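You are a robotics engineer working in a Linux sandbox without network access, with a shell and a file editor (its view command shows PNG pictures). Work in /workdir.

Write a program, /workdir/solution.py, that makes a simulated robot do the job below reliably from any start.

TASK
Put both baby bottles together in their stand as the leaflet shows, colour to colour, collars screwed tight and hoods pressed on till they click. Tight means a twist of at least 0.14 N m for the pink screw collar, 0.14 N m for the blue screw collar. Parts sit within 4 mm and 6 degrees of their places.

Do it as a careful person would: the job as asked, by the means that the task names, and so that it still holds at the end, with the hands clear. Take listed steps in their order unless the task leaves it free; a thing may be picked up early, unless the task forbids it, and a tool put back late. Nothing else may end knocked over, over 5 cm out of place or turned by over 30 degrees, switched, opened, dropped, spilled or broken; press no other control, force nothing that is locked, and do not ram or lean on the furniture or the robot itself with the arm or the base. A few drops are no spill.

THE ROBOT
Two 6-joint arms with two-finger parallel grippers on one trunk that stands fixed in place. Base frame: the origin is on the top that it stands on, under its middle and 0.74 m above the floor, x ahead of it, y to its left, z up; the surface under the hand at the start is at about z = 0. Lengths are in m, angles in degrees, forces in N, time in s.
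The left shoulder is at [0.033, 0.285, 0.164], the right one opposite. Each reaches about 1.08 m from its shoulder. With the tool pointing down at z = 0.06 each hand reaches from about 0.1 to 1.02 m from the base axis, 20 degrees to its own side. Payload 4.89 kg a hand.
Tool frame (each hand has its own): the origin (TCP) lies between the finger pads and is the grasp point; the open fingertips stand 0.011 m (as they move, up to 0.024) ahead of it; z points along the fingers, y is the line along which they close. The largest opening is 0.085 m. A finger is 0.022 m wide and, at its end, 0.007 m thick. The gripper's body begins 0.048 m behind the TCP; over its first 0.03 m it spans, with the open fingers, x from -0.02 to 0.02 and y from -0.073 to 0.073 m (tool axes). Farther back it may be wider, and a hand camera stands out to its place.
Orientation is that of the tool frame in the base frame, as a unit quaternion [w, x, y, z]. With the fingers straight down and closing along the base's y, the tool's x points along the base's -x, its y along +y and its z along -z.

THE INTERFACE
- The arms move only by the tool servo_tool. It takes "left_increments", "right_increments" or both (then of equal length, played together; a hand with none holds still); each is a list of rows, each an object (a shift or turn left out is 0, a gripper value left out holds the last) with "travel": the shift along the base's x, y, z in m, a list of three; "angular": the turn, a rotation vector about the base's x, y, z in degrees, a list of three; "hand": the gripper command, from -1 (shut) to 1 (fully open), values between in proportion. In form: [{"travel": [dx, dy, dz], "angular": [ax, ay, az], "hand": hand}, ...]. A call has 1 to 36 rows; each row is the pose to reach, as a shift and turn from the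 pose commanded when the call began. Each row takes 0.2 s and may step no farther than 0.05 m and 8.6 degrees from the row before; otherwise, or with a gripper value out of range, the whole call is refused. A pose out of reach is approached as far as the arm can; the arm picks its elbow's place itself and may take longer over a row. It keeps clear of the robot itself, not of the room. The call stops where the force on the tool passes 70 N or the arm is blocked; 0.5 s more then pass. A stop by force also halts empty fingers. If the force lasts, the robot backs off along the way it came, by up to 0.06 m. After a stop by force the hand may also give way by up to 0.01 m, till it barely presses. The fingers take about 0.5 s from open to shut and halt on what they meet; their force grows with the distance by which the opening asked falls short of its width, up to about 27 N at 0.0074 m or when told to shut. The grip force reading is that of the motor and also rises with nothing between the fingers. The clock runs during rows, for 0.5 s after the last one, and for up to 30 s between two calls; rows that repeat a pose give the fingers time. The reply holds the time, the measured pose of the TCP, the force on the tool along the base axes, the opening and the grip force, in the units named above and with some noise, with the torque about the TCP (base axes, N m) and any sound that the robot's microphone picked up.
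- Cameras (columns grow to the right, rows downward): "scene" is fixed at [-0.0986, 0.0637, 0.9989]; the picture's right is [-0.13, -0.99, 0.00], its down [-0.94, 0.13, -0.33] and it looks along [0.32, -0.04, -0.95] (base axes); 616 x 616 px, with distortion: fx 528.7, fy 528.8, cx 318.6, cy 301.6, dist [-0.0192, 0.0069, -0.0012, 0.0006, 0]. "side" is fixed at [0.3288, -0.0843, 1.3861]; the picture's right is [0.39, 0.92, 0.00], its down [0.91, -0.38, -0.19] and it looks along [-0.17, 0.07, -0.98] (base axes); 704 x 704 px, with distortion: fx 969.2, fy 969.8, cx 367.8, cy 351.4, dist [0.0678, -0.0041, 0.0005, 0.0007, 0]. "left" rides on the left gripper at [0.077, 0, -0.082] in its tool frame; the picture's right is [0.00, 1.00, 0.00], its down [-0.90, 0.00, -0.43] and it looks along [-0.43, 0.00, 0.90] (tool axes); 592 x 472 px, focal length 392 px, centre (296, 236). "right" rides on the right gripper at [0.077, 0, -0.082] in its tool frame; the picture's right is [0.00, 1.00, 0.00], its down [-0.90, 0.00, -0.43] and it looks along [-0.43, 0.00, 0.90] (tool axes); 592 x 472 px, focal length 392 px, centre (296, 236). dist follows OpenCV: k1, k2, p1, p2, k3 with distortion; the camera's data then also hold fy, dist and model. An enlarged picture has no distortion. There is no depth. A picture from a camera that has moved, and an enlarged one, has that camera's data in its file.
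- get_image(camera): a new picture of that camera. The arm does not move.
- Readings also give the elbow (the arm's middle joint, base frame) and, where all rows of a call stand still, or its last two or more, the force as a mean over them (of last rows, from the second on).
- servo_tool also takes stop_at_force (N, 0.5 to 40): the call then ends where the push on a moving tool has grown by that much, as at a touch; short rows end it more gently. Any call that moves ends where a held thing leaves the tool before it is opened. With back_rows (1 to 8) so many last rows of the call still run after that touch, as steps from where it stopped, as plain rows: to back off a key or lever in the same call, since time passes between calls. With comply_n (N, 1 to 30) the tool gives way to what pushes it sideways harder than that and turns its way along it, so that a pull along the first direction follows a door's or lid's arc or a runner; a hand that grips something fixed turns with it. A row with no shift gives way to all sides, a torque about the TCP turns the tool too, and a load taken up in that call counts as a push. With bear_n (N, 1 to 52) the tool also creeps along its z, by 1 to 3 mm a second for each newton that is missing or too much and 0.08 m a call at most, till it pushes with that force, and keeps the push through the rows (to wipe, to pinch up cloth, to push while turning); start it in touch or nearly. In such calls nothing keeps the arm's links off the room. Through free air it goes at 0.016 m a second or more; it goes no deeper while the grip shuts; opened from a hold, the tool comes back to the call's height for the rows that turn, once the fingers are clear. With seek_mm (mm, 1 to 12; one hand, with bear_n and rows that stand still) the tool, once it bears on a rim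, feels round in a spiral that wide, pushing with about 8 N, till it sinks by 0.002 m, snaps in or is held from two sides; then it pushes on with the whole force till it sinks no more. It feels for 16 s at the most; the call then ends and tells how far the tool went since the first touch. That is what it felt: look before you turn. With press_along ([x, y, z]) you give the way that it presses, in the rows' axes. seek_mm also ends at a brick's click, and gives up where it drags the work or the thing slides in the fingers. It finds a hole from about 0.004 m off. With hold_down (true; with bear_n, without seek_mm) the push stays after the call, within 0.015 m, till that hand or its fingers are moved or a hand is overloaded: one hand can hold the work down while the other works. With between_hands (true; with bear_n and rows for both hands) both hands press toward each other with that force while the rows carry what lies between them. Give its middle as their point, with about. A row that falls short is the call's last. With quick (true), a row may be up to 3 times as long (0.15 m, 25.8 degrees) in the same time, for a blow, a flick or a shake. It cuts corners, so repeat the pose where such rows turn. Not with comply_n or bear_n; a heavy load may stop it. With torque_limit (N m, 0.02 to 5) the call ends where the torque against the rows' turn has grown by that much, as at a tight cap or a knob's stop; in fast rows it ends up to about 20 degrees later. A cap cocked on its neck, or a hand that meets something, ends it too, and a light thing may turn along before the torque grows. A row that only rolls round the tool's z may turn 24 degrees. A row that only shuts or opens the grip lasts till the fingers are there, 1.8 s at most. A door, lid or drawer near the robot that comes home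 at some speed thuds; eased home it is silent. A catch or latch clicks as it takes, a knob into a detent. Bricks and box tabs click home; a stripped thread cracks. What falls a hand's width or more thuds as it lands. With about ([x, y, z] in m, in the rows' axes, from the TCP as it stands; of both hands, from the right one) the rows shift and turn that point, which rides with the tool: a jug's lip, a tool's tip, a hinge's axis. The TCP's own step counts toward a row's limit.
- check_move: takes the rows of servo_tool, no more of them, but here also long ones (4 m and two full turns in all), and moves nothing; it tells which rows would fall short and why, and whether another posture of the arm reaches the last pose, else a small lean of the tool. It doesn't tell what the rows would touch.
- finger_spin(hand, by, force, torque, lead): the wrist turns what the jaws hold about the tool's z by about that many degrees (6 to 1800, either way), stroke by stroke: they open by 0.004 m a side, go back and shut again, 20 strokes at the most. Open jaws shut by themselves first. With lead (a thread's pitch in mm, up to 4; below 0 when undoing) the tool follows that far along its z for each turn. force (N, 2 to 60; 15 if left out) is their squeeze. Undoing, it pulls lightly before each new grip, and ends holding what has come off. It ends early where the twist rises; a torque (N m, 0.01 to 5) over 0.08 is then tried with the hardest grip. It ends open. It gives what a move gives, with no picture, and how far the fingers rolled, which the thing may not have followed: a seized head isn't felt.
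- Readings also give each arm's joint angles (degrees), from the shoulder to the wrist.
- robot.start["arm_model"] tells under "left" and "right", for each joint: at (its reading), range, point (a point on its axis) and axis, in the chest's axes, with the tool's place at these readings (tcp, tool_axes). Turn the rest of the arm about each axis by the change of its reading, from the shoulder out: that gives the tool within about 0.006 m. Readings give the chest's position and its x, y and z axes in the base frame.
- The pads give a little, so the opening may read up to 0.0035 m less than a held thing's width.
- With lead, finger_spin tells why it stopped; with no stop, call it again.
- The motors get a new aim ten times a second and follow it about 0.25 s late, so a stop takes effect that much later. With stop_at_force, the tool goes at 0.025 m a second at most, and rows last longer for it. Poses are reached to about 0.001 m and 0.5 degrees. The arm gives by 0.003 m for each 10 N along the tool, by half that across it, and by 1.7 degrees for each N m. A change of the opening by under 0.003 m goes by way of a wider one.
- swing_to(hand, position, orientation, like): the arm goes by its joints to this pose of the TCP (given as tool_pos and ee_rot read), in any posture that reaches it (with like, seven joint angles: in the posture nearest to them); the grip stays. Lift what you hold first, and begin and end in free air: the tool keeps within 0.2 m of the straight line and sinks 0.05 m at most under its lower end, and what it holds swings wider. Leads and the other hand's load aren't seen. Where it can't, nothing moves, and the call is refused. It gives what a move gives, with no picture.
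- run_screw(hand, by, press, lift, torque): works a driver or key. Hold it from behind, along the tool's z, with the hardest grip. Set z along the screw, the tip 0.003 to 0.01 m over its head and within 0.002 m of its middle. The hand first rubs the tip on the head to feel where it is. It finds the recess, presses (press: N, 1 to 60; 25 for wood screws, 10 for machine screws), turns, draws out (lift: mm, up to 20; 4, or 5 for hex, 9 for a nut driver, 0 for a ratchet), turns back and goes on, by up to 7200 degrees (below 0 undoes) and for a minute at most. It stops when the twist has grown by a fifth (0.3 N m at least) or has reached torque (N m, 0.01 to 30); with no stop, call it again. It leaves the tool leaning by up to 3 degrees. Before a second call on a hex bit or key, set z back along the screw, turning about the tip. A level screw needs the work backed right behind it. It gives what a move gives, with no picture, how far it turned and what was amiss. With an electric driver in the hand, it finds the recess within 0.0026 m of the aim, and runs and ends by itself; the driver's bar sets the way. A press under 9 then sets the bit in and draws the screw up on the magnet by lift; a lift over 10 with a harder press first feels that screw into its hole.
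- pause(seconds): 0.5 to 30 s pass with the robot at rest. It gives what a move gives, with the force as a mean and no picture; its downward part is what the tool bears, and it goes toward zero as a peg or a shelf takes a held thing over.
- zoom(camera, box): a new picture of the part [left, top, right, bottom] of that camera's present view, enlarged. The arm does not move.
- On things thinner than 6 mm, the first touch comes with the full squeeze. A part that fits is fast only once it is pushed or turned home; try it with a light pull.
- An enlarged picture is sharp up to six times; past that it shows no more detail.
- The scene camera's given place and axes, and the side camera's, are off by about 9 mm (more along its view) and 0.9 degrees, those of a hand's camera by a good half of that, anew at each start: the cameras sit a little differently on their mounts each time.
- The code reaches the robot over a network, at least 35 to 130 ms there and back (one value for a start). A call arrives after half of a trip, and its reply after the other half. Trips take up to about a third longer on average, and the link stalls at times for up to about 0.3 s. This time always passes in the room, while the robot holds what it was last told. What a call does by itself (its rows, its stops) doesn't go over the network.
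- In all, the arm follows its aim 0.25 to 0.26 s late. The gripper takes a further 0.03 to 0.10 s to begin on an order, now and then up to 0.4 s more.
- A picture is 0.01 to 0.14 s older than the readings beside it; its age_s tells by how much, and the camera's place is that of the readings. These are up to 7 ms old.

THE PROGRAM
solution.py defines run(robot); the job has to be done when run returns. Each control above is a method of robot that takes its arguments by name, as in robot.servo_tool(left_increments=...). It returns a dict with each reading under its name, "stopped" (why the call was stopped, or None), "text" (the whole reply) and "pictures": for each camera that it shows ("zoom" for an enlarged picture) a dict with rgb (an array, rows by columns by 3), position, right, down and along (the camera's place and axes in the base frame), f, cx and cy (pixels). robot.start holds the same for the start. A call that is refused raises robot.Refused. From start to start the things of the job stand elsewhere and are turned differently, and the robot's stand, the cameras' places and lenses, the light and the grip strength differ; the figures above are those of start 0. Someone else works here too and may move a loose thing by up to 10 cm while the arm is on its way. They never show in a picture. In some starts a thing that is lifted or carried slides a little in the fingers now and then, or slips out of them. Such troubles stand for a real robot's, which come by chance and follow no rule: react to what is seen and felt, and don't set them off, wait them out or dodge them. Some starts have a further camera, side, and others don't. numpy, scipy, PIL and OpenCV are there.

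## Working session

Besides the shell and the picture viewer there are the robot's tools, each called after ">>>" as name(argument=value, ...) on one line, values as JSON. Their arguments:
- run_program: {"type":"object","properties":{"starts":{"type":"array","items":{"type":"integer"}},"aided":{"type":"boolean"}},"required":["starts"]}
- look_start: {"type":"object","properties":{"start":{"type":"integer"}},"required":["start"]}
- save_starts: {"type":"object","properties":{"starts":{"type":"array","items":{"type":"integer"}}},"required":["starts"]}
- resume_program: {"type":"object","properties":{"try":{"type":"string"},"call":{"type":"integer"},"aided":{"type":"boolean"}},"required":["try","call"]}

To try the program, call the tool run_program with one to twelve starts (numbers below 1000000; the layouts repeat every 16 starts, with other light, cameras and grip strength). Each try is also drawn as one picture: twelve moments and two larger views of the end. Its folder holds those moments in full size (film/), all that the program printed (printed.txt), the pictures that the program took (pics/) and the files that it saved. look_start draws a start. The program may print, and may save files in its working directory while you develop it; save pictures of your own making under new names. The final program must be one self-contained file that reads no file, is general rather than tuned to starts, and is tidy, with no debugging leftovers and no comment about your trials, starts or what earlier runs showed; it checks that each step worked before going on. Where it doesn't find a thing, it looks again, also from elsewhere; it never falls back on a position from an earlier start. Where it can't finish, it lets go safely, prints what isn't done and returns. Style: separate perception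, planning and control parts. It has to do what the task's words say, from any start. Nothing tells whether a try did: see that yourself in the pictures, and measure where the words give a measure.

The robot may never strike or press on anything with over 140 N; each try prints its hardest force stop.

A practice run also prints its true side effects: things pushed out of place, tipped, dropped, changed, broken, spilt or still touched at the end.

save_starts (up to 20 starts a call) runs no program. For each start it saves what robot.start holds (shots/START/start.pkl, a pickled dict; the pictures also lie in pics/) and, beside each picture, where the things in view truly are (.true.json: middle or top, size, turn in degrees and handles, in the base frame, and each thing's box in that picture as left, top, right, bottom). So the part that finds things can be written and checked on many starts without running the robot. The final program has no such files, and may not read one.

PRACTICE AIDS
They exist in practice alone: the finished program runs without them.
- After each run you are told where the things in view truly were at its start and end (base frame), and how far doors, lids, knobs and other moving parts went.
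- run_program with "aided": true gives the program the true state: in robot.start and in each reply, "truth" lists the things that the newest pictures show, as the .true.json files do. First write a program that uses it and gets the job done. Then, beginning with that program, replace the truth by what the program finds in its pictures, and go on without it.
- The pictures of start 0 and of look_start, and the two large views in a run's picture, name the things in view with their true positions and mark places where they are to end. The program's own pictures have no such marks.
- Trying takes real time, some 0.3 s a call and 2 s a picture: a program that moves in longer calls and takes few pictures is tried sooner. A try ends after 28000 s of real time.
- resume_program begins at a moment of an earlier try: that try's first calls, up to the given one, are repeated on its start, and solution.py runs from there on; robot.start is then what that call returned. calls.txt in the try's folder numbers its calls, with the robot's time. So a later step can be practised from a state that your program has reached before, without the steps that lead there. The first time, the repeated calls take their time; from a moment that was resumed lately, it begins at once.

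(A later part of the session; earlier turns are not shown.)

```bash
cd /workdir; cat src/d_plan.py
```

```text
# ======================================================================================
# Planning: clearance and paths
# ======================================================================================
ROOM_FRONT, ROOM_LEFT = 0.63, 0.67
BODY_MARGIN, ELBOW_MARGIN = 0.016, 0.03  # the robot keeps this far from itself, and farther yet from an upper arm
LEAST_REACH = 0.11  # with the hand any nearer to its shoulder's axis, the arm may swing round either way


def segment_distance(points, start, end):
    along = end - start
    t = np.clip(np.sum((points - start) * along, -1) / np.sum(along * along, -1), 0, 1)
    return np.linalg.norm(points - start - t[..., None] * along, axis=-1)


def outside(excess):
    """Signed distance from how far a point lies beyond each pair of faces."""
    return np.linalg.norm(np.maximum(excess, 0), axis=-1) + np.minimum(excess.max(-1), 0)


def capsule(start, end, radius):
    start, end = np.asarray(start, float), np.asarray(end, float)
    return lambda p: segment_distance(p, start, end) - radius


def box(centre, half, rot=np.eye(3)):
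    return lambda p: outside(np.abs((p - centre) @ rot) - half)


def cylinder(foot, radius, height, axis=UP):
    def distance(p):
        along = (p - foot) @ axis
        across = np.linalg.norm(p - foot - along[..., None] * axis, axis=-1)
        return outside(np.stack([across - radius, np.abs(along - height / 2) - height / 2], -1))
    return distance


def leaflet_solid(pose):
    """The leaning leaflet and all behind it; pose is the middle of its lower edge and its yaw."""
    slope = np.array([-LEAFLET_HEIGHT, 0.0, LEAFLET_DEPTH]) / np.hypot(LEAFLET_HEIGHT, LEAFLET_DEPTH)

    def distance(p):
        local = (p - [*pose[:2], 0.0]) @ turn(2, pose[2])
        return np.maximum(local @ slope, outside(np.stack([
            -local[..., 0], np.abs(local[..., 1]) - LEAFLET_WIDTH / 2, local[..., 2] - LEAFLET_HEIGHT], -1))) - 0.003
    return distance


MAST = [cylinder(np.zeros(3), 0.05, 0.09),
        box(np.array([-0.01, 0.0, 0.1]), np.array([0.095, 0.026, 0.011])),
        capsule((0.0, 0.0, 0.11), (-0.16, 0.0, 0.8), 0.02),
        capsule((-0.14, -0.03, 0.86), (-0.14, 0.03, 0.86), 0.07)]
ARM_BASES = [cylinder(SHOULDER * MIRROR[side] * (1, 1, 0), 0.075, SHOULDER[2]) for side in SIDES]

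SPHERES_PER_CAPSULE = (4, 9, 4, 10, 4, 4, 6)


class Body:
    """One arm in many postures q, covered by spheres from its shoulder to what it carries."""

    def __init__(self, side, q, opening=MAX_OPENING, load=None):
        self.side, self.shape = side, np.shape(q)[:-1]
        q = np.reshape(q, (-1, 6))
        self.valid = np.all(np.isfinite(q), -1)
        places = forward(side, q[self.valid])
        self.capsules = arm_capsules(places)
        self.reach = np.cross(places["hand"] - places["shoulder"], places["aside"])[:, 2] * MIRROR[side][1]
        centres, radii = [], []
        for (start, end, radius), count in zip(self.capsules[1:], SPHERES_PER_CAPSULE):
            t = np.linspace(0, 1, count)[:, None]
            centres.append(start[:, None] * (1 - t) + end[:, None] * t)
            radii += [radius] * count
        hand = gripper_spheres(opening) if load is None else np.vstack([gripper_spheres(opening), load])
        centres.append(places["tcp"][:, None] + hand[:, :3] @ np.swapaxes(places["rot"], 1, 2))
        self.centres = np.concatenate(centres, 1)
        self.radii = np.concatenate([radii, hand[:, 3]])
        self.works_low = np.concatenate([np.zeros(len(radii), bool), hand[:, 2] > -0.02])

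    def least(self, distances):
        gaps = np.full(len(self.valid), -1.0)
        gaps[self.valid] = (distances - self.radii).min(-1, initial=1.0)
        return gaps.reshape(self.shape)

    def gap_to_room(self, solids):
        """Least distance to walls, table, mast, the arm's own base and the given solids."""
        p = self.centres
        gap = np.minimum(ROOM_FRONT - p[..., 0], ROOM_LEFT - p[..., 1])
        gap = np.minimum(gap, self.radii + (self.reach[:, None] - LEAST_REACH) / 2)
        gap = np.minimum(gap, np.where(self.works_low & (p[..., 2] > self.radii + 0.0005), 1.0, p[..., 2]))
        for solid in solids + MAST:
            gap = np.minimum(gap, solid(p))
        wrist = sum(SPHERES_PER_CAPSULE[:5])
        for start, end, radius in self.capsules[:3]:
            own = segment_distance(p[:, wrist:], start[:, None], end[:, None]) - radius
            gap[:, wrist:] = np.minimum(gap[:, wrist:], own - BODY_MARGIN)
        return self.least(gap)

    def gap_to_arm(self, other_q):
        gaps = np.array([solid(self.centres) for solid in arm_solids(other(self.side), other_q)])
        gaps[2:4] -= ELBOW_MARGIN
        gaps[4:, :, SPHERES_PER_CAPSULE[0]:sum(SPHERES_PER_CAPSULE[:3])] -= ELBOW_MARGIN
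        return self.least(gaps.min(0) - BODY_MARGIN)


@dataclass
class Space:
    """What one arm has to keep clear of, and the shape of its hand meanwhile."""
    side: str
    solids: list
    other_q: np.ndarray
    opening: float = MAX_OPENING
    load: np.ndarray = None

    def clearance(self, q):
        body = Body(self.side, q, self.opening, self.load)
        return np.minimum(body.gap_to_room(self.solids), body.gap_to_arm(self.other_q))


def arm_solids(side, q):
    places = forward(side, q)

    def on_tool(start, end, radius):
        return capsule(places["tcp"] + places["rot"] @ start, places["tcp"] + places["rot"] @ end, radius)

    return [capsule(*c) for c in arm_capsules(places)] + [
        on_tool((0, -0.055, -0.06), (0, 0.055, -0.06), 0.028), on_tool((-0.035, 0, -0.1), (0.089, 0, -0.1), 0.026),
        on_tool((0, -0.048, -0.04), (0, -0.044, 0.005), 0.016), on_tool((0, 0.048, -0.04), (0, 0.044, 0.005), 0.016)]


JOINT_LEVER = np.array([0.7, 0.7, 0.6, 0.3, 0.25, 0.1])


def joint_line(a, b, step=0.02):
    """Postures from a to b so close that nothing on the arm moves much over step between two."""
    count = int(np.ceil(np.linalg.norm((b - a) * JOINT_LEVER) / step)) + 1
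    return np.linspace(a, b, max(count, 2))


def detours(side, start, goal):
    """Postures that a path might go by: the hand raised over either end, then ever wilder guesses."""
    for height, back, end in itertools.product((0.05, 0.12, 0.2), (0.0, 0.04), (start, goal)):
        places = forward(side, end)
        raised = inverse(side, places["tcp"] + height * UP - back * places["rot"][:, 2], places["rot"])
        yield np.where(np.isnan(raised), end, raised)
    rng = np.random.default_rng(0)
    for attempt in range(300):
        noise = rng.normal(size=6) * (0.5, 0.4, 0.4, 0.0, 0.3, 0.8) * min(1.5, 0.3 + attempt / 100)
        noise[3] = noise[1] + noise[2] + 0.3 * rng.normal()
        yield np.clip(start + rng.uniform() * (goal - start) + noise, JOINT_LOW, JOINT_HIGH)


def find_path(space, start, goal, margin):
    """Waypoints in joint space from start to goal, or None. Trees of paths grow from both ends till they meet."""
    ends = np.array([start, goal])
    end_gaps = space.clearance(ends)
    if end_gaps[1] < -0.002:
        return None

    def share_free(a, b):
        line = joint_line(a, b)
        from_ends = np.linalg.norm((line[:, None] - ends) * JOINT_LEVER, axis=-1)
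        needed = np.minimum(margin, (end_gaps - 0.002 + 0.15 * from_ends).min(-1))
        return np.mean(np.cumprod(space.clearance(line) >= needed))

    def grow(tree, target):
        """The path of a tree that gets farthest toward a target, and whether it gets there."""
        path = min(tree, key=lambda path: np.linalg.norm((path[-1] - target) * JOINT_LEVER))
        share = share_free(path[-1], target)
        step = (target - path[-1]) * (share if share == 1 else 0.7 * share)
        if np.linalg.norm(step * JOINT_LEVER) > 0.03:
            path = path + [path[-1] + step]
            tree.append(path)
        return path, share == 1

    if share_free(start, goal) == 1:
        return [start, goal]
    trees = [[[start]], [[goal]]]
    for order, via in zip(itertools.cycle((1, -1)), detours(space.side, start, goal)):
        first, second = trees[::order]
        branch, _ = grow(first, via)
        rest, met = grow(second, branch[-1])
        if met:
            return shorten((branch + rest[::-1])[::order], lambda a, b: share_free(a, b) == 1)
    return None


def shorten(path, free):
    """The path with its corners cut where the way is free."""
    for _ in range(2):
        stops = [a + t * (b - a) for a, b in zip(path, path[1:]) for t in (0, 1 / 3, 2 / 3)] + [path[-1]]
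        path, i = [stops[0]], 0
        while i < len(stops) - 1:
            i = next(j for j in range(len(stops) - 1, i, -1) if j == i + 1 or free(stops[i], stops[j]))
            path.insert(0, stops[i])
    return path


# ======================================================================================
# Planning: grasps
# ======================================================================================
YAWS = np.radians(np.arange(-180, 180, 10))
HOVER, MOST_LEAN_TO_FIT = 0.07, np.radians(47)
STANDING_ROOM = np.mgrid[0.1:0.42:0.02, -0.42:0.43:0.02, 0:1].reshape(3, -1).T
LEAST_GAP, GOOD_GAP, HAND_LEEWAY = 0.003, 0.016, 0.008
SCREW_HEIGHT, SCREW_OPENING, HOLD_OPENING, HOLD_APPROACH = 0.144, 0.07, 0.08, 0.055
# Lean of the hand that holds a bottle from the side, and the height at which it takes hold.
HOLDS = ((-45, 0.056), (-50, 0.056), (-55, 0.058), (-60, 0.06), (-68, 0.07),
         (55, 0.056), (60, 0.056), (66, 0.058), (72, 0.062), (80, 0.075), (88, 0.088), (95, 0.088))
PARKS = [np.radians([pan, lift, elbow, lift + elbow, 90, pan])
         for pan, lift, elbow in ((-20, -15, 105), (10, -15, 90), (-55, -22, 62), (75, -25, 75))]


def upright_to(axis):
    """The least rotation that takes the vertical to this axis."""
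    return Rotation.align_vectors([axis], [UP])[0].as_matrix()


@dataclass
class Grip:
    """Foot and axis of a held part, in the tool frame."""
    foot: np.ndarray
    axis: np.ndarray

    @classmethod
    def planned(cls, shape, lean, floor, bite):
        axis = turn(2, shape.endwise * np.pi / 2) @ tool_rotation(0.0, lean).T @ UP
        touch = floor + bite * max(np.cos(lean), 0) + 0.011 * abs(np.sin(lean))
        return cls((finger_reach(shape.width) - bite) * UP - touch * axis, axis)

    def tool_poses(self, part):
        """The poses, all round a part's axis, in which the tool has this grip on it."""
        yaws = YAWS + np.arctan2(part.axis[1], part.axis[0])
        rot = upright_to(part.axis) @ turn(2, yaws) @ upright_to(TOOL_DOWN @ self.axis).T @ TOOL_DOWN
        return part.foot - rot @ self.foot, rot

    def tool_pose(self, part, rot):
        """The one of those poses that is nearest to a given orientation."""
        rot = Rotation.align_vectors([part.axis], [rot @ self.axis])[0].as_matrix() @ rot
        return part.foot - rot @ self.foot, rot

    def clears_palm(self, part):
        palm = gripper_spheres(part.shape.width)[:5]
        return all(np.all(solid(palm[:, :3]) > palm[:, 3]) for solid in replace(part, foot=self.foot, axis=self.axis).solids())

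    def slanted(self, shape):
        """A grip that stands the part on its rim, as far aslant as it may be, so that the tool leans less."""
        pivot = np.cross(self.axis, -UP)
        slant = min(np.radians(shape.slant), np.arccos(np.clip(-self.axis[2], -1, 1)))
        axis = Rotation.from_rotvec(slant * pivot / (np.linalg.norm(pivot) + 1e-9)).apply(self.axis)
        return Grip(self.foot - shape.radius * np.sin(slant) * axis, axis)

    def place(self, part, position, rot):
        """Note where the part is while the tool has this pose."""
        part.foot, part.axis = position + rot @ self.foot, rot @ self.axis

    def spheres(self, shape):
        rows = []
        for radius, bottom, top in shape.bulk:
            inset = min(0.6 * radius, (top - bottom) / 2)
            for height in np.linspace(bottom + inset, top - inset, 1 + round((top - bottom) / 0.025)):
                rows.append([*(self.foot + height * self.axis), 1.15 * radius])
        return np.array(rows)


@dataclass
class Move:
    """A straight stroke of one hand to a part, where the other arm waits meanwhile and where the part is to go."""
    side: str
    grip: Grip
    rot: np.ndarray
    way_out: np.ndarray
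    park: np.ndarray
    merit: float
    goal: Part


def open_width(shape):
    return min(MAX_OPENING, shape.width + shape.play)


def near_height(shape):
    """How far back from its grasp the hand has its fingertips just over a part."""
    return shape.height - shape.floor + 0.008


def hover_height(shape):
    return max(HOVER, near_height(shape) + 0.025, shape.rests and RACK_TOP - shape.rests + 0.025)


@dataclass
class Screwing:
    """The hand on this side holds the bottle; the other turns from yaw `start` down to `end`."""
    side: str
    position: np.ndarray
    rot: np.ndarray
    start: float
    end: float
    merit: float


def best_of(plans):
    return max(plans, key=lambda plan: plan.merit, default=None)


class Planner:
    """Chooses hands and grips; tool orientations that have just failed are shunned."""

    def __init__(self, world, arms):
        self.world, self.arms = world, arms
        self.chosen, self.shunned = [], []

    def choose(self, plans):
        plan = best_of(plans)
        self.chosen = [(plan.side, plan.rot)] if plan else []
        return plan

    def shun_last(self):
        self.chosen, self.shunned = [], self.shunned + self.chosen

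    def forget(self):
        self.chosen, self.shunned = [], []

    def dislike(self, side, rot):
        return sum(0.01 * (np.sum(rot * failed, (-2, -1)) > 1 + 2 * np.cos(0.5))
                   for failed_side, failed in self.shunned if failed_side == side)

    def parks(self, side):
        """Postures in which an arm can wait, beginning with its present one."""
        clear = Body(side, np.array(PARKS)).gap_to_room(self.world.solids()) > 0.01
        return [self.arms[side].joints] + list(np.array(PARKS)[clear])

    def strokes(self, side, grip, part, ways, length, solids):
        """Moves that reach a part along one of the ways, the clearest for each way and park."""
        position, rot = grip.tool_poses(part)
        lean = np.arccos(np.clip(-rot[:, 2, 2], -1, 1))
        moves = []
        for way in ways:
            way_out = np.broadcast_to(UP if way == "up" else -rot[:, :, 2], position.shape)
            q = inverse(side, position + np.linspace(0, length, 4)[:, None, None] * way_out, rot)
            body = Body(side, q, open_width(part.shape))
            room = body.gap_to_room(solids).min(0)
            if room.max() < LEAST_GAP:
                continue
            cost = self.dislike(side, rot) + 0.012 * lean ** 2 + 0.003 * lean + 0.0005 * np.abs(np.nan_to_num(q[0, :, 5]))
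            for rank, park in enumerate(self.parks(other(side))):
                gap = np.minimum(room, body.gap_to_arm(park).min(0))
                merit = np.minimum(gap, GOOD_GAP) + 0.1 * np.minimum(gap, 0.04) - cost - 0.0005 * (rank + 2 * bool(rank))
                i = np.argmax(np.where(gap < LEAST_GAP, -np.inf, merit))
                if gap[i] >= LEAST_GAP:
                    moves.append(Move(side, grip, rot[i], way_out[i], park, merit[i], part))
        return moves

    def lowerings(self, side, part, grip, goal):
        """Moves that lower a held part till it is at its goal: on a bottle, or standing or lying on the table."""
        if goal.well and -grip.axis[2] < np.cos(MOST_LEAN_TO_FIT):
            return []
        grip = grip if goal.fallen else grip.slanted(part.shape)
        solids = self.world.solids([part, *(self.world.stack(goal.well) if goal.well else ())])
        length = max(hover_height(part.shape), part.shape.engage + 0.035)
        return self.strokes(side, grip, replace(goal, fallen=part.fallen, wedged=part.wedged), ["up"], length, solids)

    def placing(self, side, part, grip, goal):
        return self.choose(self.lowerings(side, part, grip, goal))

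    def grasps(self, part):
        """The best move for each hand and grip that can take a part."""
        shape, solids = part.shape, self.world.solids([part])
        ways = ["up"] if part.in_rack else ["up", "back"]
        leans = [np.radians(lean) for lean in range(-180, 180, 10) if shape.leans[0] <= abs(lean) <= shape.leans[1]]
        floors, bites = (shape.floor, *shape.lower), (shape.bite, *shape.shallower)
        for side, lean, floor, bite in itertools.product(SIDES, leans, floors, bites):
            grip = Grip.planned(shape, lean, floor, bite)
            move = grip.clears_palm(part) and best_of(self.strokes(side, grip, part, ways, hover_height(shape), solids))
            if move:
                across = -part.foot[1] * MIRROR[side][1]
                cost = (across > 0) * (0.003 + 0.15 * across ** 2) + 0.1 * (shape.floor - floor) + shape.bite - bite
                yield replace(move, merit=move.merit - cost)

    def taking(self, part, goals):
        """The best way to take a part to the first of the goals that one grip can bring it to."""
        takes = sorted(self.grasps(part), key=lambda move: -move.merit)
        moves = []
        for goal in goals if takes else ():
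            for take in takes:
                if moves and best_of(moves).merit >= take.merit:
                    break
                moves += [replace(take, merit=min(take.merit, put.merit), goal=goal)
                          for put in self.lowerings(take.side, part, take.grip, goal)]
            if moves:
                break
        return self.choose(moves)

    def spots(self, part):
        """A few places on the table that have room for a part, the near ones first."""
        room = self.world.room(STANDING_ROOM + 0.02 * UP, [part])
        merit = np.minimum(room, 0.11) - 0.1 * np.linalg.norm(STANDING_ROOM - part.middle, axis=1)
        spots = []
        for i in np.argsort(-merit):
            if room[i] > 0.05 and all(np.linalg.norm(STANDING_ROOM[i] - spot) > 0.12 for spot in spots):
                spots.append(STANDING_ROOM[i])
        return spots[:4]

    def upright_rests(self, part):
        return [] if part.kind == "vent" else [Part(part.kind, part.colour, spot) for spot in self.spots(part)]

    def goals(self, part, seat, lying_too=True):
        """Where a part could go next, best first: on its seat, upright on the table, or lying so that it can be stood up."""
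        if part.kind == "vent" or not part.fallen:
            yield seat
        yield from self.upright_rests(part)
        if part.fallen and lying_too:
            for spot, heading in itertools.product(self.spots(part), range(0, 360, 60)):
                goal = lying(part.kind, part.colour, spot, heading, TILTS[part.kind][0])
                then = Planner(replace(self.world, parts=[goal if p is part else p for p in self.world.parts]), self.arms)
                if self.world.room(goal.spine(), [part]).min() > part.shape.radius + 0.02 and then.taking(goal, then.goals(goal, seat, False)):
                    yield goal

    def fetching(self, part, seat):
        """The next move that brings a part nearer to its seat; it counts as wedged if the usual grips will not do."""
        for part.wedged in (False, True)[:1 + part.fallen]:
            if move := self.taking(part, self.goals(part, seat)):
                return move
        return None

    def pressing(self, hood):
        """The best way to bring the shut fingertips down on a hood."""
        grip, solids = Grip((hood.shape.height + finger_reach(0.0)) * UP, -UP), self.world.solids(self.world.stack(hood.well))
        return self.choose([move for side in SIDES for move in self.strokes(side, grip, hood, ["up"], HOVER, solids)])

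    def screwing(self, colour):
        """The best way to hold a bottle while the other hand turns its collar."""
        well, solids = self.world.wells[colour], self.world.solids(self.world.stack(colour))
        outward = well - np.mean(list(self.world.wells.values()), 0)
        plans = []
        for holder in SIDES:
            heights = SCREW_HEIGHT + np.array([0.0, HOVER])[:, None, None]
            q_turning = inverse(other(holder), well + heights * UP, tool_rotation(YAWS))
            turning = Body(other(holder), q_turning, SCREW_OPENING)
            turning_room = turning.gap_to_room(solids)
            for lean, height in HOLDS:
                rot = tool_rotation(np.radians(np.arange(-180, 180, 5)), np.radians(lean))
                position = well + height * UP - 0.003 * rot[:, :, 2]
                q = inverse(holder, position - np.linspace(0, HOLD_APPROACH, 3)[:, None, None] * rot[:, :, 2], rot)
                room = Body(holder, q, HOLD_OPENING).gap_to_room(solids).min(0)
                cost = self.dislike(holder, rot) + np.full(len(rot), 0.004 * (outward[1] * MIRROR[holder][1] < 0))
                for i in np.nonzero(room > LEAST_GAP)[0]:
                    gaps = np.minimum(turning_room, turning.gap_to_arm(q[0, i]) + HAND_LEEWAY)
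                    gaps[1] = np.minimum(gaps[1], turning.gap_to_arm(q[-1, i])[1]) - HAND_LEEWAY / 2
                    for steps in (15, 12, 9, 6):
                        window = (np.arange(len(YAWS))[:, None] + np.arange(steps + 1)) % len(YAWS)
                        smooth = np.all(np.abs(np.diff(q_turning[0, window, 5])) < 1, axis=1)
                        gap = np.where(smooth, np.minimum(gaps[0, window].min(1), gaps[1, window[:, -1]]), -1)
                        j = np.argmax(np.minimum(gap, 0.03) + 0.1 * gaps[0, window].mean(1))
                        if gap[j] > LEAST_GAP:
                            merit = min(gap[j], room[i], GOOD_GAP) + 0.1 * min(room[i], 0.03) + 0.0003 * steps - cost[i]
                            plans.append(Screwing(holder, position[i], rot[i], YAWS[j] + np.radians(10 * steps), YAWS[j], merit))
        return self.choose(plans)
```

```bash
cd /workdir; cat src/e_ctl.py; sed -n 1,200p src/f_job.py
```

```text
# ======================================================================================
# Control: one arm
# ======================================================================================
class Trouble(Exception):
    """A step did not work."""


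class NoWay(Trouble):
    """No clear path was found; nothing has been touched."""


class Moved(Trouble):
    """A thing is not where it was last seen."""


def hand_command(opening):
    return float(np.clip(2 * opening / MAX_OPENING - 1, -1, 1))


class Arm:
    """Moves one hand. Rows count from the commanded pose, so that pose is tracked as `aim`."""

    def __init__(self, robot, side, readings):
        self.robot, self.side, self.readings = robot, side, readings
        self.aim, self.aim_rot = self.position, self.rot
        self.in_the_clear = self.aim, self.aim_rot
        self.sounds = ""

    def read(self, name):
        return np.array(self.readings[f"{self.side}_{name}"], float)

    @property
    def position(self):
        return self.read("tool_pos")

    @property
    def rot(self):
        return Rotation.from_quat(np.roll(self.read("ee_rot"), -1)).as_matrix()

    @property
    def joints(self):
        return np.radians(np.delete(self.read("joint angles"), 2))

    @property
    def width(self):
        return float(self.read("gripper_width"))

    def row(self, position, rot):
        return {"travel": (position - self.aim).tolist(),
                "angular": np.degrees(rotation_vector(rot @ self.aim_rot.T)).tolist()}

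    def play(self, rows, **options):
        """Send rows and bring the aim up to date."""
        try:
            reply = self.robot.servo_tool(**{f"{self.side}_increments": rows}, **options)
        except self.robot.Refused as refusal:
            raise Trouble(f"the {self.side} arm refused a move: {refusal}") from refusal
        self.readings.update(reply)
        self.sounds += str(reply.get("heard") or "")
        travel, angular = (np.array(rows[-1].get(key, (0, 0, 0)), float) for key in ("travel", "angular"))
        aim = self.aim + travel
        aim_rot = Rotation.from_rotvec(angular, degrees=True).as_matrix() @ self.aim_rot
        if "on the row's line" in (reply["stopped"] or "") and np.linalg.norm(travel) > 0.002:
            aim = self.aim + travel * (self.position - self.aim) @ travel / (travel @ travel)
        if np.linalg.norm(aim - self.position) > 0.004 or "the measured one" in (reply["stopped"] or ""):
            aim = self.position
        elif np.linalg.norm(travel) > 0.01 and not reply["stopped"]:
            aim += 0.25 * (self.position - aim)
        if reply["stopped"] or np.linalg.norm(rotation_vector(aim_rot @ self.rot.T)) > 0.003:
            aim_rot = self.rot
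        self.aim, self.aim_rot = aim, aim_rot
        return reply

    def follow(self, path):
        """Follow waypoints in joint space; True if the hand got to the last one."""
        fine = np.vstack([joint_line(a, b, 0.002) for a, b in zip(path, path[1:])])
        places = forward(self.side, fine)
        shift = np.linalg.norm(np.diff(places["tcp"], axis=0), axis=1)
        swing = Rotation.from_matrix(places["rot"][1:] @ np.swapaxes(places["rot"][:-1], 1, 2)).magnitude()
        sweep = np.abs(np.diff(fine[:, :3], axis=0)).max(1)
        progress = np.cumsum([0, *np.maximum.reduce([shift / 0.035, swing / 0.12, sweep / 0.13])])
        marks = np.linspace(0, progress[-1], int(progress[-1]) + 2)[1:]
        chosen = np.minimum(np.searchsorted(progress, marks), len(fine) - 1)
        for leg in np.array_split(chosen, int(np.ceil(len(chosen) / 24))):
            rows = [self.row(places["tcp"][i], places["rot"][i]) for i in leg]
            stopped = self.play(rows + rows[-1:])["stopped"]
            self.in_the_clear = self.aim, self.aim_rot
            if stopped:
                before = max(0, np.argmin(np.linalg.norm((fine - self.joints) * JOINT_LEVER, axis=1)) - 20)
                self.in_the_clear = places["tcp"][before], places["rot"][before]
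            if stopped or np.linalg.norm(self.position - places["tcp"][leg[-1]]) > 0.006:
                return False
        return True

    def line(self, position, rot=None, step=0.02, **options):
        """Go straight to a pose, with a correction if the hand ends beside it; True if it got there."""
        rot = self.aim_rot if rot is None else rot
        for leeway in (0.002, 0.003):
            travel, angular = (np.array(value) for value in self.row(position, rot).values())
            count = int(min(34, max(np.linalg.norm(travel) / step, np.linalg.norm(angular) / 7.0) + 1))
            rows = [{"travel": (travel * t).tolist(), "angular": (angular * t).tolist()}
                    for t in np.arange(1, count + 1) / count]
            if self.play(rows + rows[-1:], **options)["stopped"]:
                return False
            if np.linalg.norm(self.position - position) < leeway:
                return True
            self.aim = self.position
        return False

    def fingers(self, opening):
        self.play([{"hand": hand_command(opening)}] * 2)

    def back_off(self):
        """Go straight back to where the last way through free air ended."""
        if np.linalg.norm(self.in_the_clear[0] - self.aim) > 0.003:
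            self.line(*self.in_the_clear, step=0.012)

    def roll(self, angle, degrees_per_row, travel, **options):
        """Turn the tool clockwise about the vertical; returns how far it turned and whether the twist stopped it."""
        count = min(36, int(abs(np.degrees(angle)) / degrees_per_row) + 1)
        before = self.rot
        reply = self.play([{"travel": (travel * t).tolist(), "angular": [0.0, 0.0, -np.degrees(angle) * t]}
                           for t in np.arange(1, count + 1) / count], **options)
        return -rotation_vector(self.rot @ before.T)[2], "torque" in (reply["stopped"] or "")


# ======================================================================================
# Control: the job
# ======================================================================================
# Poses (x, y, yaw, lean) from which the left hand looks down on the table, round after round.
LOOKOUTS = (((0.16, 0.08, 60, 0), (0.1, 0.08, 30, 10), (0.16, 0.26, -90, 10)),
            ((0.22, 0.2, 0, 10), (0.28, 0.3, -40, 0), (0.28, 0.12, -130, 0)),
            ((0.2, 0.0, -20, 0), (0.3, 0.2, 80, 0), (0.32, 0.42, -90, 0)),
            ((0.22, 0.44, -90, 20), (0.16, 0.5, 0, 10), (0.1, 0.5, 0, 20), (-0.02, 0.5, 60, 20)))
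LOOKOUT_HEIGHT = 0.36
ASIDES = np.array([(0, 0, 0), (0, 0, 0), (1, 0, 0), (-1, 0, 0), (0, 1, 0), (0, -1, 0)]) * 0.0012
HOME = 0.003
THREAD_PITCH, SNUG, TIGHT, TIGHT_FOOT = 0.004, 0.12, 0.4, 0.119
TRIES = 8


@dataclass
class Load:
    """A part in a hand, and the ways it can rest if it is set down."""
    arm: Arm
    part: Part
    grip: Grip
    rests: list


class Job:
    def __init__(self, robot):
        self.readings = dict(robot.start)
        self.arms = {side: Arm(robot, side, self.readings) for side in SIDES}
        self.world = World()
        self.eyes = Eyes(robot, self.arms, self.world)
        self.planner = Planner(self.world, self.arms)
        self.load = None
        self.offered, self.tight, self.clicked = set(), set(), set()

    # ---- getting about

    def travel(self, side, goal):
        """Bring an arm to a posture by a clear path."""
        arm = self.arms[side]
        load = self.load if self.load and self.load.arm is arm else None
        for margin in (0.025, 0.012, 0.006):
            if np.abs(goal - arm.joints).max() < 0.003:
                return
            space = Space(side, self.world.solids([load.part] if load else []), self.arms[other(side)].joints,
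                          arm.width, load and load.grip.spheres(load.part.shape))
            path = find_path(space, arm.joints, goal, margin) if np.all(np.isfinite(goal)) else None
            if path:
                arrived = arm.follow(path)
                if load:
                    self.check_load()
                if arrived:
                    return
                if self.readings["stopped"]:
                    raise Trouble(f"the {side} arm was stopped on its way: {self.readings['stopped']}")
        raise NoWay(f"no clear path for the {side} arm")

    def go(self, side, position, rot):
        self.travel(side, inverse(side, position, rot))

    def make_room(self, side, park):
        """Have the other arm wait where a move of this one needs it."""
        try:
            self.travel(other(side), park)
        except NoWay:
            self.travel(side, PARKS[0])
            self.travel(other(side), park)

    def park(self):
        self.make_room("left", PARKS[0])
        self.travel("left", PARKS[0])

    # ---- looking round

    def look_from(self, side, poses):
        """Pictures from those of the tool poses that the arm can get to."""
        views = []
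        for position, rot in poses:
            try:
                self.go(side, position, rot)
            except NoWay:
                continue
            views.append(self.eyes.look(side))
        return views

    def look_round(self, side, lookouts):
        m = MIRROR[side]
        self.arms[side].fingers(MAX_OPENING)
        self.make_room(side, PARKS[0])
        return self.look_from(side, [(np.array([x, y, LOOKOUT_HEIGHT]) * m, tool_rotation(np.radians(yaw) * m[1], np.radians(lean)))
                                     for x, y, yaw, lean in lookouts])

    def get_bearings(self, side):
        """Find the stand and calibrate this hand's camera on its rings; returns the pictures from above."""
        for lookouts in (LOOKOUTS[0], *LOOKOUTS):
            views = self.look_round(side, lookouts)
            if views and self.eyes.first_sight(side, views):
                over = np.mean(list(self.world.wells.values()), 0) + (0.02, 0.0, 0.17)
                near = self.look_from(side, [(over, tool_rotation(np.radians(yaw) * MIRROR[side][1])) for yaw in (-100, 80)])
                if self.eyes.calibrate(side, views + near):
                    return views
        raise Trouble(f"the {side} hand's camera does not find the stand")

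    def take_stock(self, views=(), least_rounds=1):
        """Look round, from more and more places, till all things are found."""
        if views and self.eyes.take_stock(views, fallen_too=False):
            return
        for rounds in range(1 + bool(views), len(LOOKOUTS) + 1):
            views = [*views, *(view for side in SIDES for view in self.look_round(side, LOOKOUTS[rounds - 1]))]
            if views and rounds >= min(least_rounds, len(LOOKOUTS)) and self.eyes.take_stock(views, True, self.offered):
                return

    # ---- taking a part

    def approach(self, part, move):
        """Bring the open fingers just over a part and look at it twice; False if it is not quite where it was."""
        arm, shape = self.arms[move.side], part.shape
        self.make_room(move.side, move.park)
        arm.fingers(open_width(shape))
        for height, leeway, get_to in ((hover_height(shape), 0.008, partial(self.go, move.side)), (near_height(shape), 0.003, arm.line)):
            position, rot = move.grip.tool_pose(part, move.rot)
            get_to(position + height * move.way_out, rot)
            before = replace(part)
            if not self.eyes.locate(self.eyes.look(move.side), part):
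                raise Moved(f"the {part.name} is no longer where it was")
            if np.linalg.norm(part.middle - before.middle) > leeway or part.axis @ before.axis < 0:
                arm.back_off()
                return False
        return True

    def take(self, part, seat):
        """Grasp and lift a part; True if this grip can put it on its seat, False if it has to be set down first."""
        for _ in range(3):
            move = self.planner.fetching(part, seat)
            if not move:
                raise Trouble(f"no way to grasp the {part.name}")
            if self.approach(part, move):
                break
        else:
            raise Moved(f"the {part.name} does not keep its place")
        arm, shape = self.arms[move.side], part.shape
        position, rot = move.grip.tool_pose(part, move.rot)
        if not arm.line(position, rot, step=0.004, stop_at_force=5):
            raise Trouble(f"the fingers did not get to the {part.name}")
        self.grasp(arm, shape)
        self.load = Load(arm, part, move.grip, [goal for goal in (move.goal, replace(part)) if not goal.well])
        arm.line(position + 0.008 * UP)
        self.check_load()
        arm.line(position + 0.008 * UP + hover_height(shape) * move.way_out)
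        self.check_load()
        arm.in_the_clear = arm.aim, arm.aim_rot
        self.see_load(self.eyes.look(move.side))
        return bool(move.goal.well)

    def grasp(self, arm, shape):
        arm.fingers(0.0)
        if abs(arm.width - shape.width) > 0.0045:
            raise Trouble(f"the {arm.side} fingers closed to {arm.width:.3f} m instead of {shape.width:.3f} m")

    def check_load(self):
        load = self.load
        load.grip.place(load.part, load.arm.position, load.arm.rot)
        if abs(load.arm.width - load.part.shape.width) > 0.006:
            self.load = None
            self.world.parts.remove(load.part)
            raise Trouble(f"the {load.part.name} slipped out of the fingers")

    def see_load(self, view):
        """Measure how the part sits in the fingers; True if it was seen there."""
        grip = self.eyes.in_hand(view, self.load.part, self.load.grip)
        self.load.grip = grip or self.load.grip
        return grip is not None

    # ---- putting a part on

    def line_up(self, seat):
        """Bring the held part over its seat, by one picture that shows both; returns the tool pose at the seat."""
        arm, part, stack = self.load.arm, self.load.part, self.world.stack(seat.well)
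        expected = (stack[-1].foot if len(stack) > 1 else self.world.wells[seat.well])[:2]
        seat.foot[:2] = expected
        move = self.planner.placing(arm.side, part, self.load.grip, seat)
        if not move:
            raise Trouble(f"no way to put the {part.name} on")
        self.make_room(arm.side, move.park)
        above = (part.shape.engage + 0.035) * UP

        def trust(target):
            return target.weight * (1 - 0.3 * ramp(np.linalg.norm(target.foot[:2] - expected), 0.002, 0.004))

        best, plumb = None, upright_to(-move.rot[:, 2]).T @ move.rot
        for aside, rot in ((0.012, move.rot), (0.04, move.rot), (0.0, move.rot), (0.03, plumb), (0.07, plumb)):
            position = self.load.grip.tool_pose(seat, move.rot)[0] + above - aside * rot[:, 0] * (1, 1, 0)
            for view in self.look_from(arm.side, [(position, rot)]):
                if self.see_load(view):
                    best = max(filter(None, (best, self.eyes.target(view, seat.well))), key=trust)
            if best and trust(best) > 0.7:
                break
        if best is None or best.weight < SURE:
            raise Trouble(f"the {part.name} and its place cannot be made out")
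        seat.foot[:2] = best.foot[:2]
        position, rot = self.load.grip.tool_pose(seat, move.rot)
```

```bash
cd /workdir; sed -n 200,430p src/f_job.py
```

```text
        position, rot = self.load.grip.tool_pose(seat, move.rot)
        self.go(arm.side, position + above, rot)
        return position, rot

    def slide_home(self, position, rot):
        """Lower the held part to its seat, a little to either side if it catches on an edge; True if it got there."""
        arm, part = self.load.arm, self.load.part
        height, arm.sounds = part.shape.engage + 0.008, ""
        for aside in ASIDES:
            arm.line(position + aside + height * UP, rot)
            arm.line(position + aside - 0.005 * UP, rot, step=0.002, stop_at_force=4)
            if part.kind == "collar" and arm.position[2] - position[2] > HOME:
                arm.play([{}] * 10, bear_n=6)
            if part.kind == "hood" and arm.position[2] - position[2] < HOME + 0.001 and not arm.sounds:
                arm.line(arm.aim - 0.01 * UP, step=0.002, stop_at_force=14)
            self.check_load()
            height = arm.position[2] - position[2]
            if "snap" in arm.sounds or height < HOME:
                return True
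            before = part.foot
            if part.kind != "hood" and self.see_load(self.eyes.look(arm.side)):
                if part.foot[2] < part.shape.seat + HOME:
                    return True
                if np.linalg.norm((part.foot - before)[:2]) > 0.0015:
                    break
            height += 0.004
        arm.line(position + (part.shape.engage + 0.035) * UP, rot, step=0.01)
        self.check_load()
        return False

    def let_go(self, goal):
        arm, part = self.load.arm, self.load.part
        arm.fingers(open_width(part.shape))
        self.load = None
        part.foot, part.axis, part.well, part.fallen, part.wedged = goal.foot, goal.axis, goal.well, goal.fallen, False
        arm.line(arm.aim + hover_height(part.shape) * UP)
        arm.in_the_clear = arm.aim, arm.aim_rot

    def set_down(self):
        """Put the held part down in the first place that the hand can get to, a little high if the fingers stick out."""
        arm, part = self.load.arm, self.load.part
        for high, rest in itertools.product((0.0, 0.01), self.load.rests + self.planner.upright_rests(part)):
            move = self.planner.placing(arm.side, part, self.load.grip, replace(rest, foot=rest.foot + high * UP))
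            if not move:
                continue
            position, rot = move.grip.tool_pose(move.goal, move.rot)
            try:
                self.make_room(arm.side, move.park)
                self.go(arm.side, position + hover_height(part.shape) * UP, rot)
            except NoWay:
                self.planner.shun_last()
                continue
            arm.line(position - 0.004 * UP, rot, step=0.003, stop_at_force=4)
            self.check_load()
            return self.let_go(rest)
        raise NoWay(f"no way to set the {part.name} down")

    def fit(self, kind, colour):
        """Take a part, by way of the open table if need be, put it on its bottle and see that it sits there."""
        loose, seat = self.world.loose(kind, colour), self.world.seat(kind, colour)
        if not loose:
            raise Trouble(f"no {kind} for the {colour} bottle is in sight")
        loose.sort(key=lambda part: (not part.fallen, np.linalg.norm(part.foot - seat.foot)))
        part = next((part for part in loose[:-1] if self.planner.fetching(part, seat)), loose[-1])
        for _ in range(4):
            if self.take(part, seat):
                break
            self.set_down()
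        else:
            raise Trouble(f"no grip brings the {part.name} to its bottle")
        arm = self.load.arm
        self.offered.add((kind, colour))
        if not any(self.slide_home(*self.line_up(seat)) for _ in range(3)):
            raise Trouble(f"the {part.name} does not go home")
        self.let_go(seat)
        if kind == "hood" and "snap" in arm.sounds:
            self.clicked.add(colour)
        self.see_seated(arm, part)

    def see_seated(self, arm, part):
        if not (self.eyes.locate(self.eyes.look(arm.side), part) and self.world.sits(part)):
            colour, part.well = part.well, None
            self.clicked.discard(colour)
            raise Trouble(f"the {part.name} does not sit on the {colour} bottle")

    def press_on(self, colour):
        """Press a hood down with the shut fingers."""
        hood = self.world.stack(colour)[-1]
        move = self.planner.pressing(hood)
        if not move or not self.approach(hood, move):
            raise Trouble(f"no way to press the {hood.name} on")
        arm = self.arms[move.side]
        position, rot = move.grip.tool_pose(hood, move.rot)
        arm.fingers(0.0)
        arm.line(position + 0.008 * UP, rot)
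        arm.line(position - 0.015 * UP, rot, step=0.002, stop_at_force=30)
        arm.back_off()
        arm.fingers(open_width(hood.shape))
        self.clicked.add(colour)
        self.see_seated(arm, hood)

    # ---- screwing

    def tighten(self, colour):
        """Hold a bottle with one hand and screw its collar tight with the other."""
        plan, collar = self.planner.screwing(colour), self.world.stack(colour)[-1]
        if not plan:
            raise Trouble(f"no way to hold the {colour} bottle")
        holder, turner = self.arms[plan.side], self.arms[other(plan.side)]
        well = self.world.wells[colour]
        self.make_room(holder.side, PARKS[0])
        holder.fingers(HOLD_OPENING)
        self.go(holder.side, plan.position - HOLD_APPROACH * plan.rot[:, 2], plan.rot)
        turner.fingers(open_width(collar.shape))
        self.go(turner.side, well + (SCREW_HEIGHT + HOVER) * UP, tool_rotation(plan.start))
        if not holder.line(plan.position + self.see_collar(turner, collar) - well, step=0.004, stop_at_force=5):
            raise Trouble(f"the fingers did not get to the {colour} bottle")
        self.grasp(holder, SHAPES["bottle"])
        centre = self.see_collar(turner, collar) + SCREW_HEIGHT * UP
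        if not turner.line(centre, step=0.004, stop_at_force=5):
            raise Trouble(f"the fingers did not get to the {collar.name}")
        self.screw(turner, centre, plan.start - plan.end)
        turner.fingers(open_width(collar.shape))
        turner.line(centre + HOVER * UP)
        turner.in_the_clear = turner.aim, turner.aim_rot
        collar.foot = np.array([*collar.foot[:2], TIGHT_FOOT + 0.002])
        self.see_collar(turner, collar)
        if collar.foot[2] > TIGHT_FOOT + 0.004:
            raise Trouble(f"the {collar.name} has jammed before it was down")
        self.tight.add(colour)
        holder.fingers(HOLD_OPENING)
        holder.back_off()

    def see_collar(self, arm, collar):
        """The point of the table under a collar's axis, which has to be over its well."""
        well = self.world.wells[collar.well]
        if not self.eyes.locate(self.eyes.look(arm.side), collar) or np.linalg.norm((collar.foot - well)[:2]) > 0.008:
            raise Moved(f"the {collar.name} is no longer where it was")
        return collar.foot * (1, 1, 0)

    def screw(self, arm, centre, stroke):
        """Turn the collar stroke by stroke till it is snug, then slowly, till a fresh grip gets it no farther."""
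        snug = False
        for _ in range(int(7 * np.pi / stroke) + 6):
            self.grasp(arm, SHAPES["collar"])
            angle, pace, limit = (np.radians(35), 1, TIGHT) if snug else (stroke, 5, SNUG)
            turned, stopped = arm.roll(angle, pace, -THREAD_PITCH * angle / (2 * np.pi) * UP, torque_limit=limit)
            if snug and stopped and turned < np.radians(5):
                return
            snug = stopped
            arm.fingers(SCREW_OPENING)
            arm.roll(-turned, 22, centre - arm.aim)
        raise Trouble("the collar turns without getting tight")

    # ---- the whole job

    def open_steps(self):
        """What the leaflet's first unfinished step still asks for, as pairs of words and action."""
        for kind in ORDER:
            steps = [(f"put the {kind} in its place on the {colour} side", partial(self.fit, kind, colour))
                     for colour in COLOURS if not self.world.has(kind, colour)]
            if kind == "collar" and not steps:
                steps = [(f"screw the {colour} collar tight", partial(self.tighten, colour))
                         for colour in COLOURS if colour not in self.tight]
            if kind == "hood":
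                steps += [(f"press the {colour} hood on", partial(self.press_on, colour))
                          for colour in COLOURS if self.world.has(kind, colour) and colour not in self.clicked]
            if steps:
                return steps
        return []

    def free_hands(self):
        """Back both hands out of whatever they were at, and set down what one of them holds."""
        for arm in sorted(self.arms.values(), key=lambda arm: -arm.position[2]):
            if not (self.load and self.load.arm is arm):
                arm.fingers(min(MAX_OPENING, arm.width + 0.015))
            arm.back_off()
        if self.load:
            self.set_down()

    def recover(self, troubles):
        """Get ready for another try, in another way unless a thing had merely been moved."""
        if len(troubles) > 1 or not isinstance(troubles[-1], Moved):
            self.planner.shun_last()
        self.free_hands()
        if not isinstance(troubles[-1], NoWay):
            self.take_stock(least_rounds=len(troubles))

    def survey(self):
        for arm in self.arms.values():
            arm.line(np.array([*arm.aim[:2], LOOKOUT_HEIGHT + 0.01]), step=0.035)
        self.park()
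        self.take_stock([view for side in SIDES for view in self.get_bearings(side)])

    def assemble(self):
        troubles = []
        while steps := self.open_steps():
            try:
                if troubles:
                    self.recover(troubles)
                    steps = self.open_steps()
                steps[len(troubles) // 2 % len(steps)][1]()
                self.planner.forget()
                troubles = []
            except Trouble as trouble:
                troubles.append(trouble)
                if len(troubles) == TRIES:
                    raise


def run(robot):
    job = Job(robot)
    try:
        job.survey()
        job.assemble()
    except Exception as trouble:  # whatever it is, the hands still have to let go
        print(f"Stopped: {trouble}. Not done: {'; '.join(words for words, _ in job.open_steps())}, and the steps after that.")
    for finish in (job.free_hands, job.park):
        try:
            finish()
        except Trouble as trouble:
            print(f"The hands could not be cleared: {trouble}.")
```

```bash
cd /workdir; awk 'length>125{print FILENAME": "FNR": "length}' src/a_head.py src/b_kin.py src/b2_parts.py src/c1_fit.py src/c2_find.py src/d_plan.py src/e_ctl.py src/f_job.py; python3 unused.py; cat sub.py; cat src/x16.py; cat /tmp/t17.out
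```

```text
src/c2_find.py: 40: 126
src/c2_find.py: 187: 133
src/c2_find.py: 190: 128
src/c2_find.py: 211: 134
src/c2_find.py: 327: 126
src/d_plan.py: 242: 127
src/d_plan.py: 414: 143
src/d_plan.py: 426: 126
src/d_plan.py: 455: 129
src/f_job.py: 89: 132
src/f_job.py: 119: 137
src/f_job.py: 416: 126
['run']
1919 143
def sub(path, pairs):
    s=open(path).read()
    for a,b in pairs:
        assert s.count(a)==1,(path,a,s.count(a))
        s=s.replace(a,b)
    open(path,'w').write(s)

# practice harness: let each kind fall while it is carried, and let the job recover it
_rng=np.random.default_rng()
_c=COLOURS[_rng.integers(2)]
PLAN=[('bottle',COLOURS[1-COLOURS.index(_c)]),('bottle',_c),('vent',_c),('teat',_c),('collar',COLOURS[_rng.integers(2)]),('hood',COLOURS[_rng.integers(2)])]
ST=dict(dropped={PLAN[0]},tries=0,done=set())
def drop(J,k,c):
    seat=J.world.seat(k,c); part=min(J.world.loose(k,c),key=lambda p:_rng.random())
    J.take(part,seat); arm=J.load.arm
    move=J.planner.placing(arm.side,part,J.load.grip,seat); J.make_room(arm.side,move.park)
    play=arm.play
    def p(rows,**o):
        n=int(_rng.integers(len(rows)-1)); rows=[dict(r) for r in rows[:n+4]]
        for r in rows[n:]: r['hand']=hand_command(min(0.085,part.shape.width+0.03))
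        del arm.play
        out=play(rows,**o); play([{}]*8)
        J.load=None; J.world.parts.remove(part); arm.in_the_clear=arm.aim,arm.aim_rot
        ST['dropped'].add((k,c)); ST['tries']=0; log('DROPPED',part.name,n,mm(arm.position))
        raise Trouble('dropped')
    arm.play=p
    J.go(arm.side,J.load.grip.tool_pose(seat,move.rot)[0]+(part.shape.engage+0.035)*UP,move.rot)
def step(J,k,c):
    ST['tries']+=1
    if ST['tries']>3: log('GIVE UP',k); ST['done'].add((k,c)); ST['tries']=0; return
    if (k,c) not in ST['dropped']: drop(J,k,c)
    if k in('bottle','vent'):
        if not J.world.has(k,c): J.fit(k,c)
    else:
        loose=J.world.loose(k,c)
        if len(loose)<1+(k=='teat'): raise Trouble('not found '+k)
        part=min(loose,key=lambda p:(not p.fallen,p is not ST.get('p'))); ST['p']=part
        for _ in range(4):
            if not part.fallen and J.planner.taking(part,[J.world.seat(k,c)]): break
            J.take(part,J.world.seat(k,c)); arm=J.load.arm; J.set_down()
            if not part.fallen and not J.eyes.locate(J.eyes.look(arm.side),part): raise Trouble('harness: not standing')
    log('RECOVERED',k,ST['tries']); ST['done'].add((k,c)); ST['tries']=0
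def open_steps(J):
    return [(k,partial(step,J,k,c)) for k,c in PLAN if (k,c) not in ST['done'] and (k!='vent' or J.world.has('bottle',c))][:1]
Job.open_steps=open_steps
_stock=Job.take_stock
Job.take_stock=lambda J,views=(),least_rounds=1:_stock(J,views,max(1,least_rounds-1))
```

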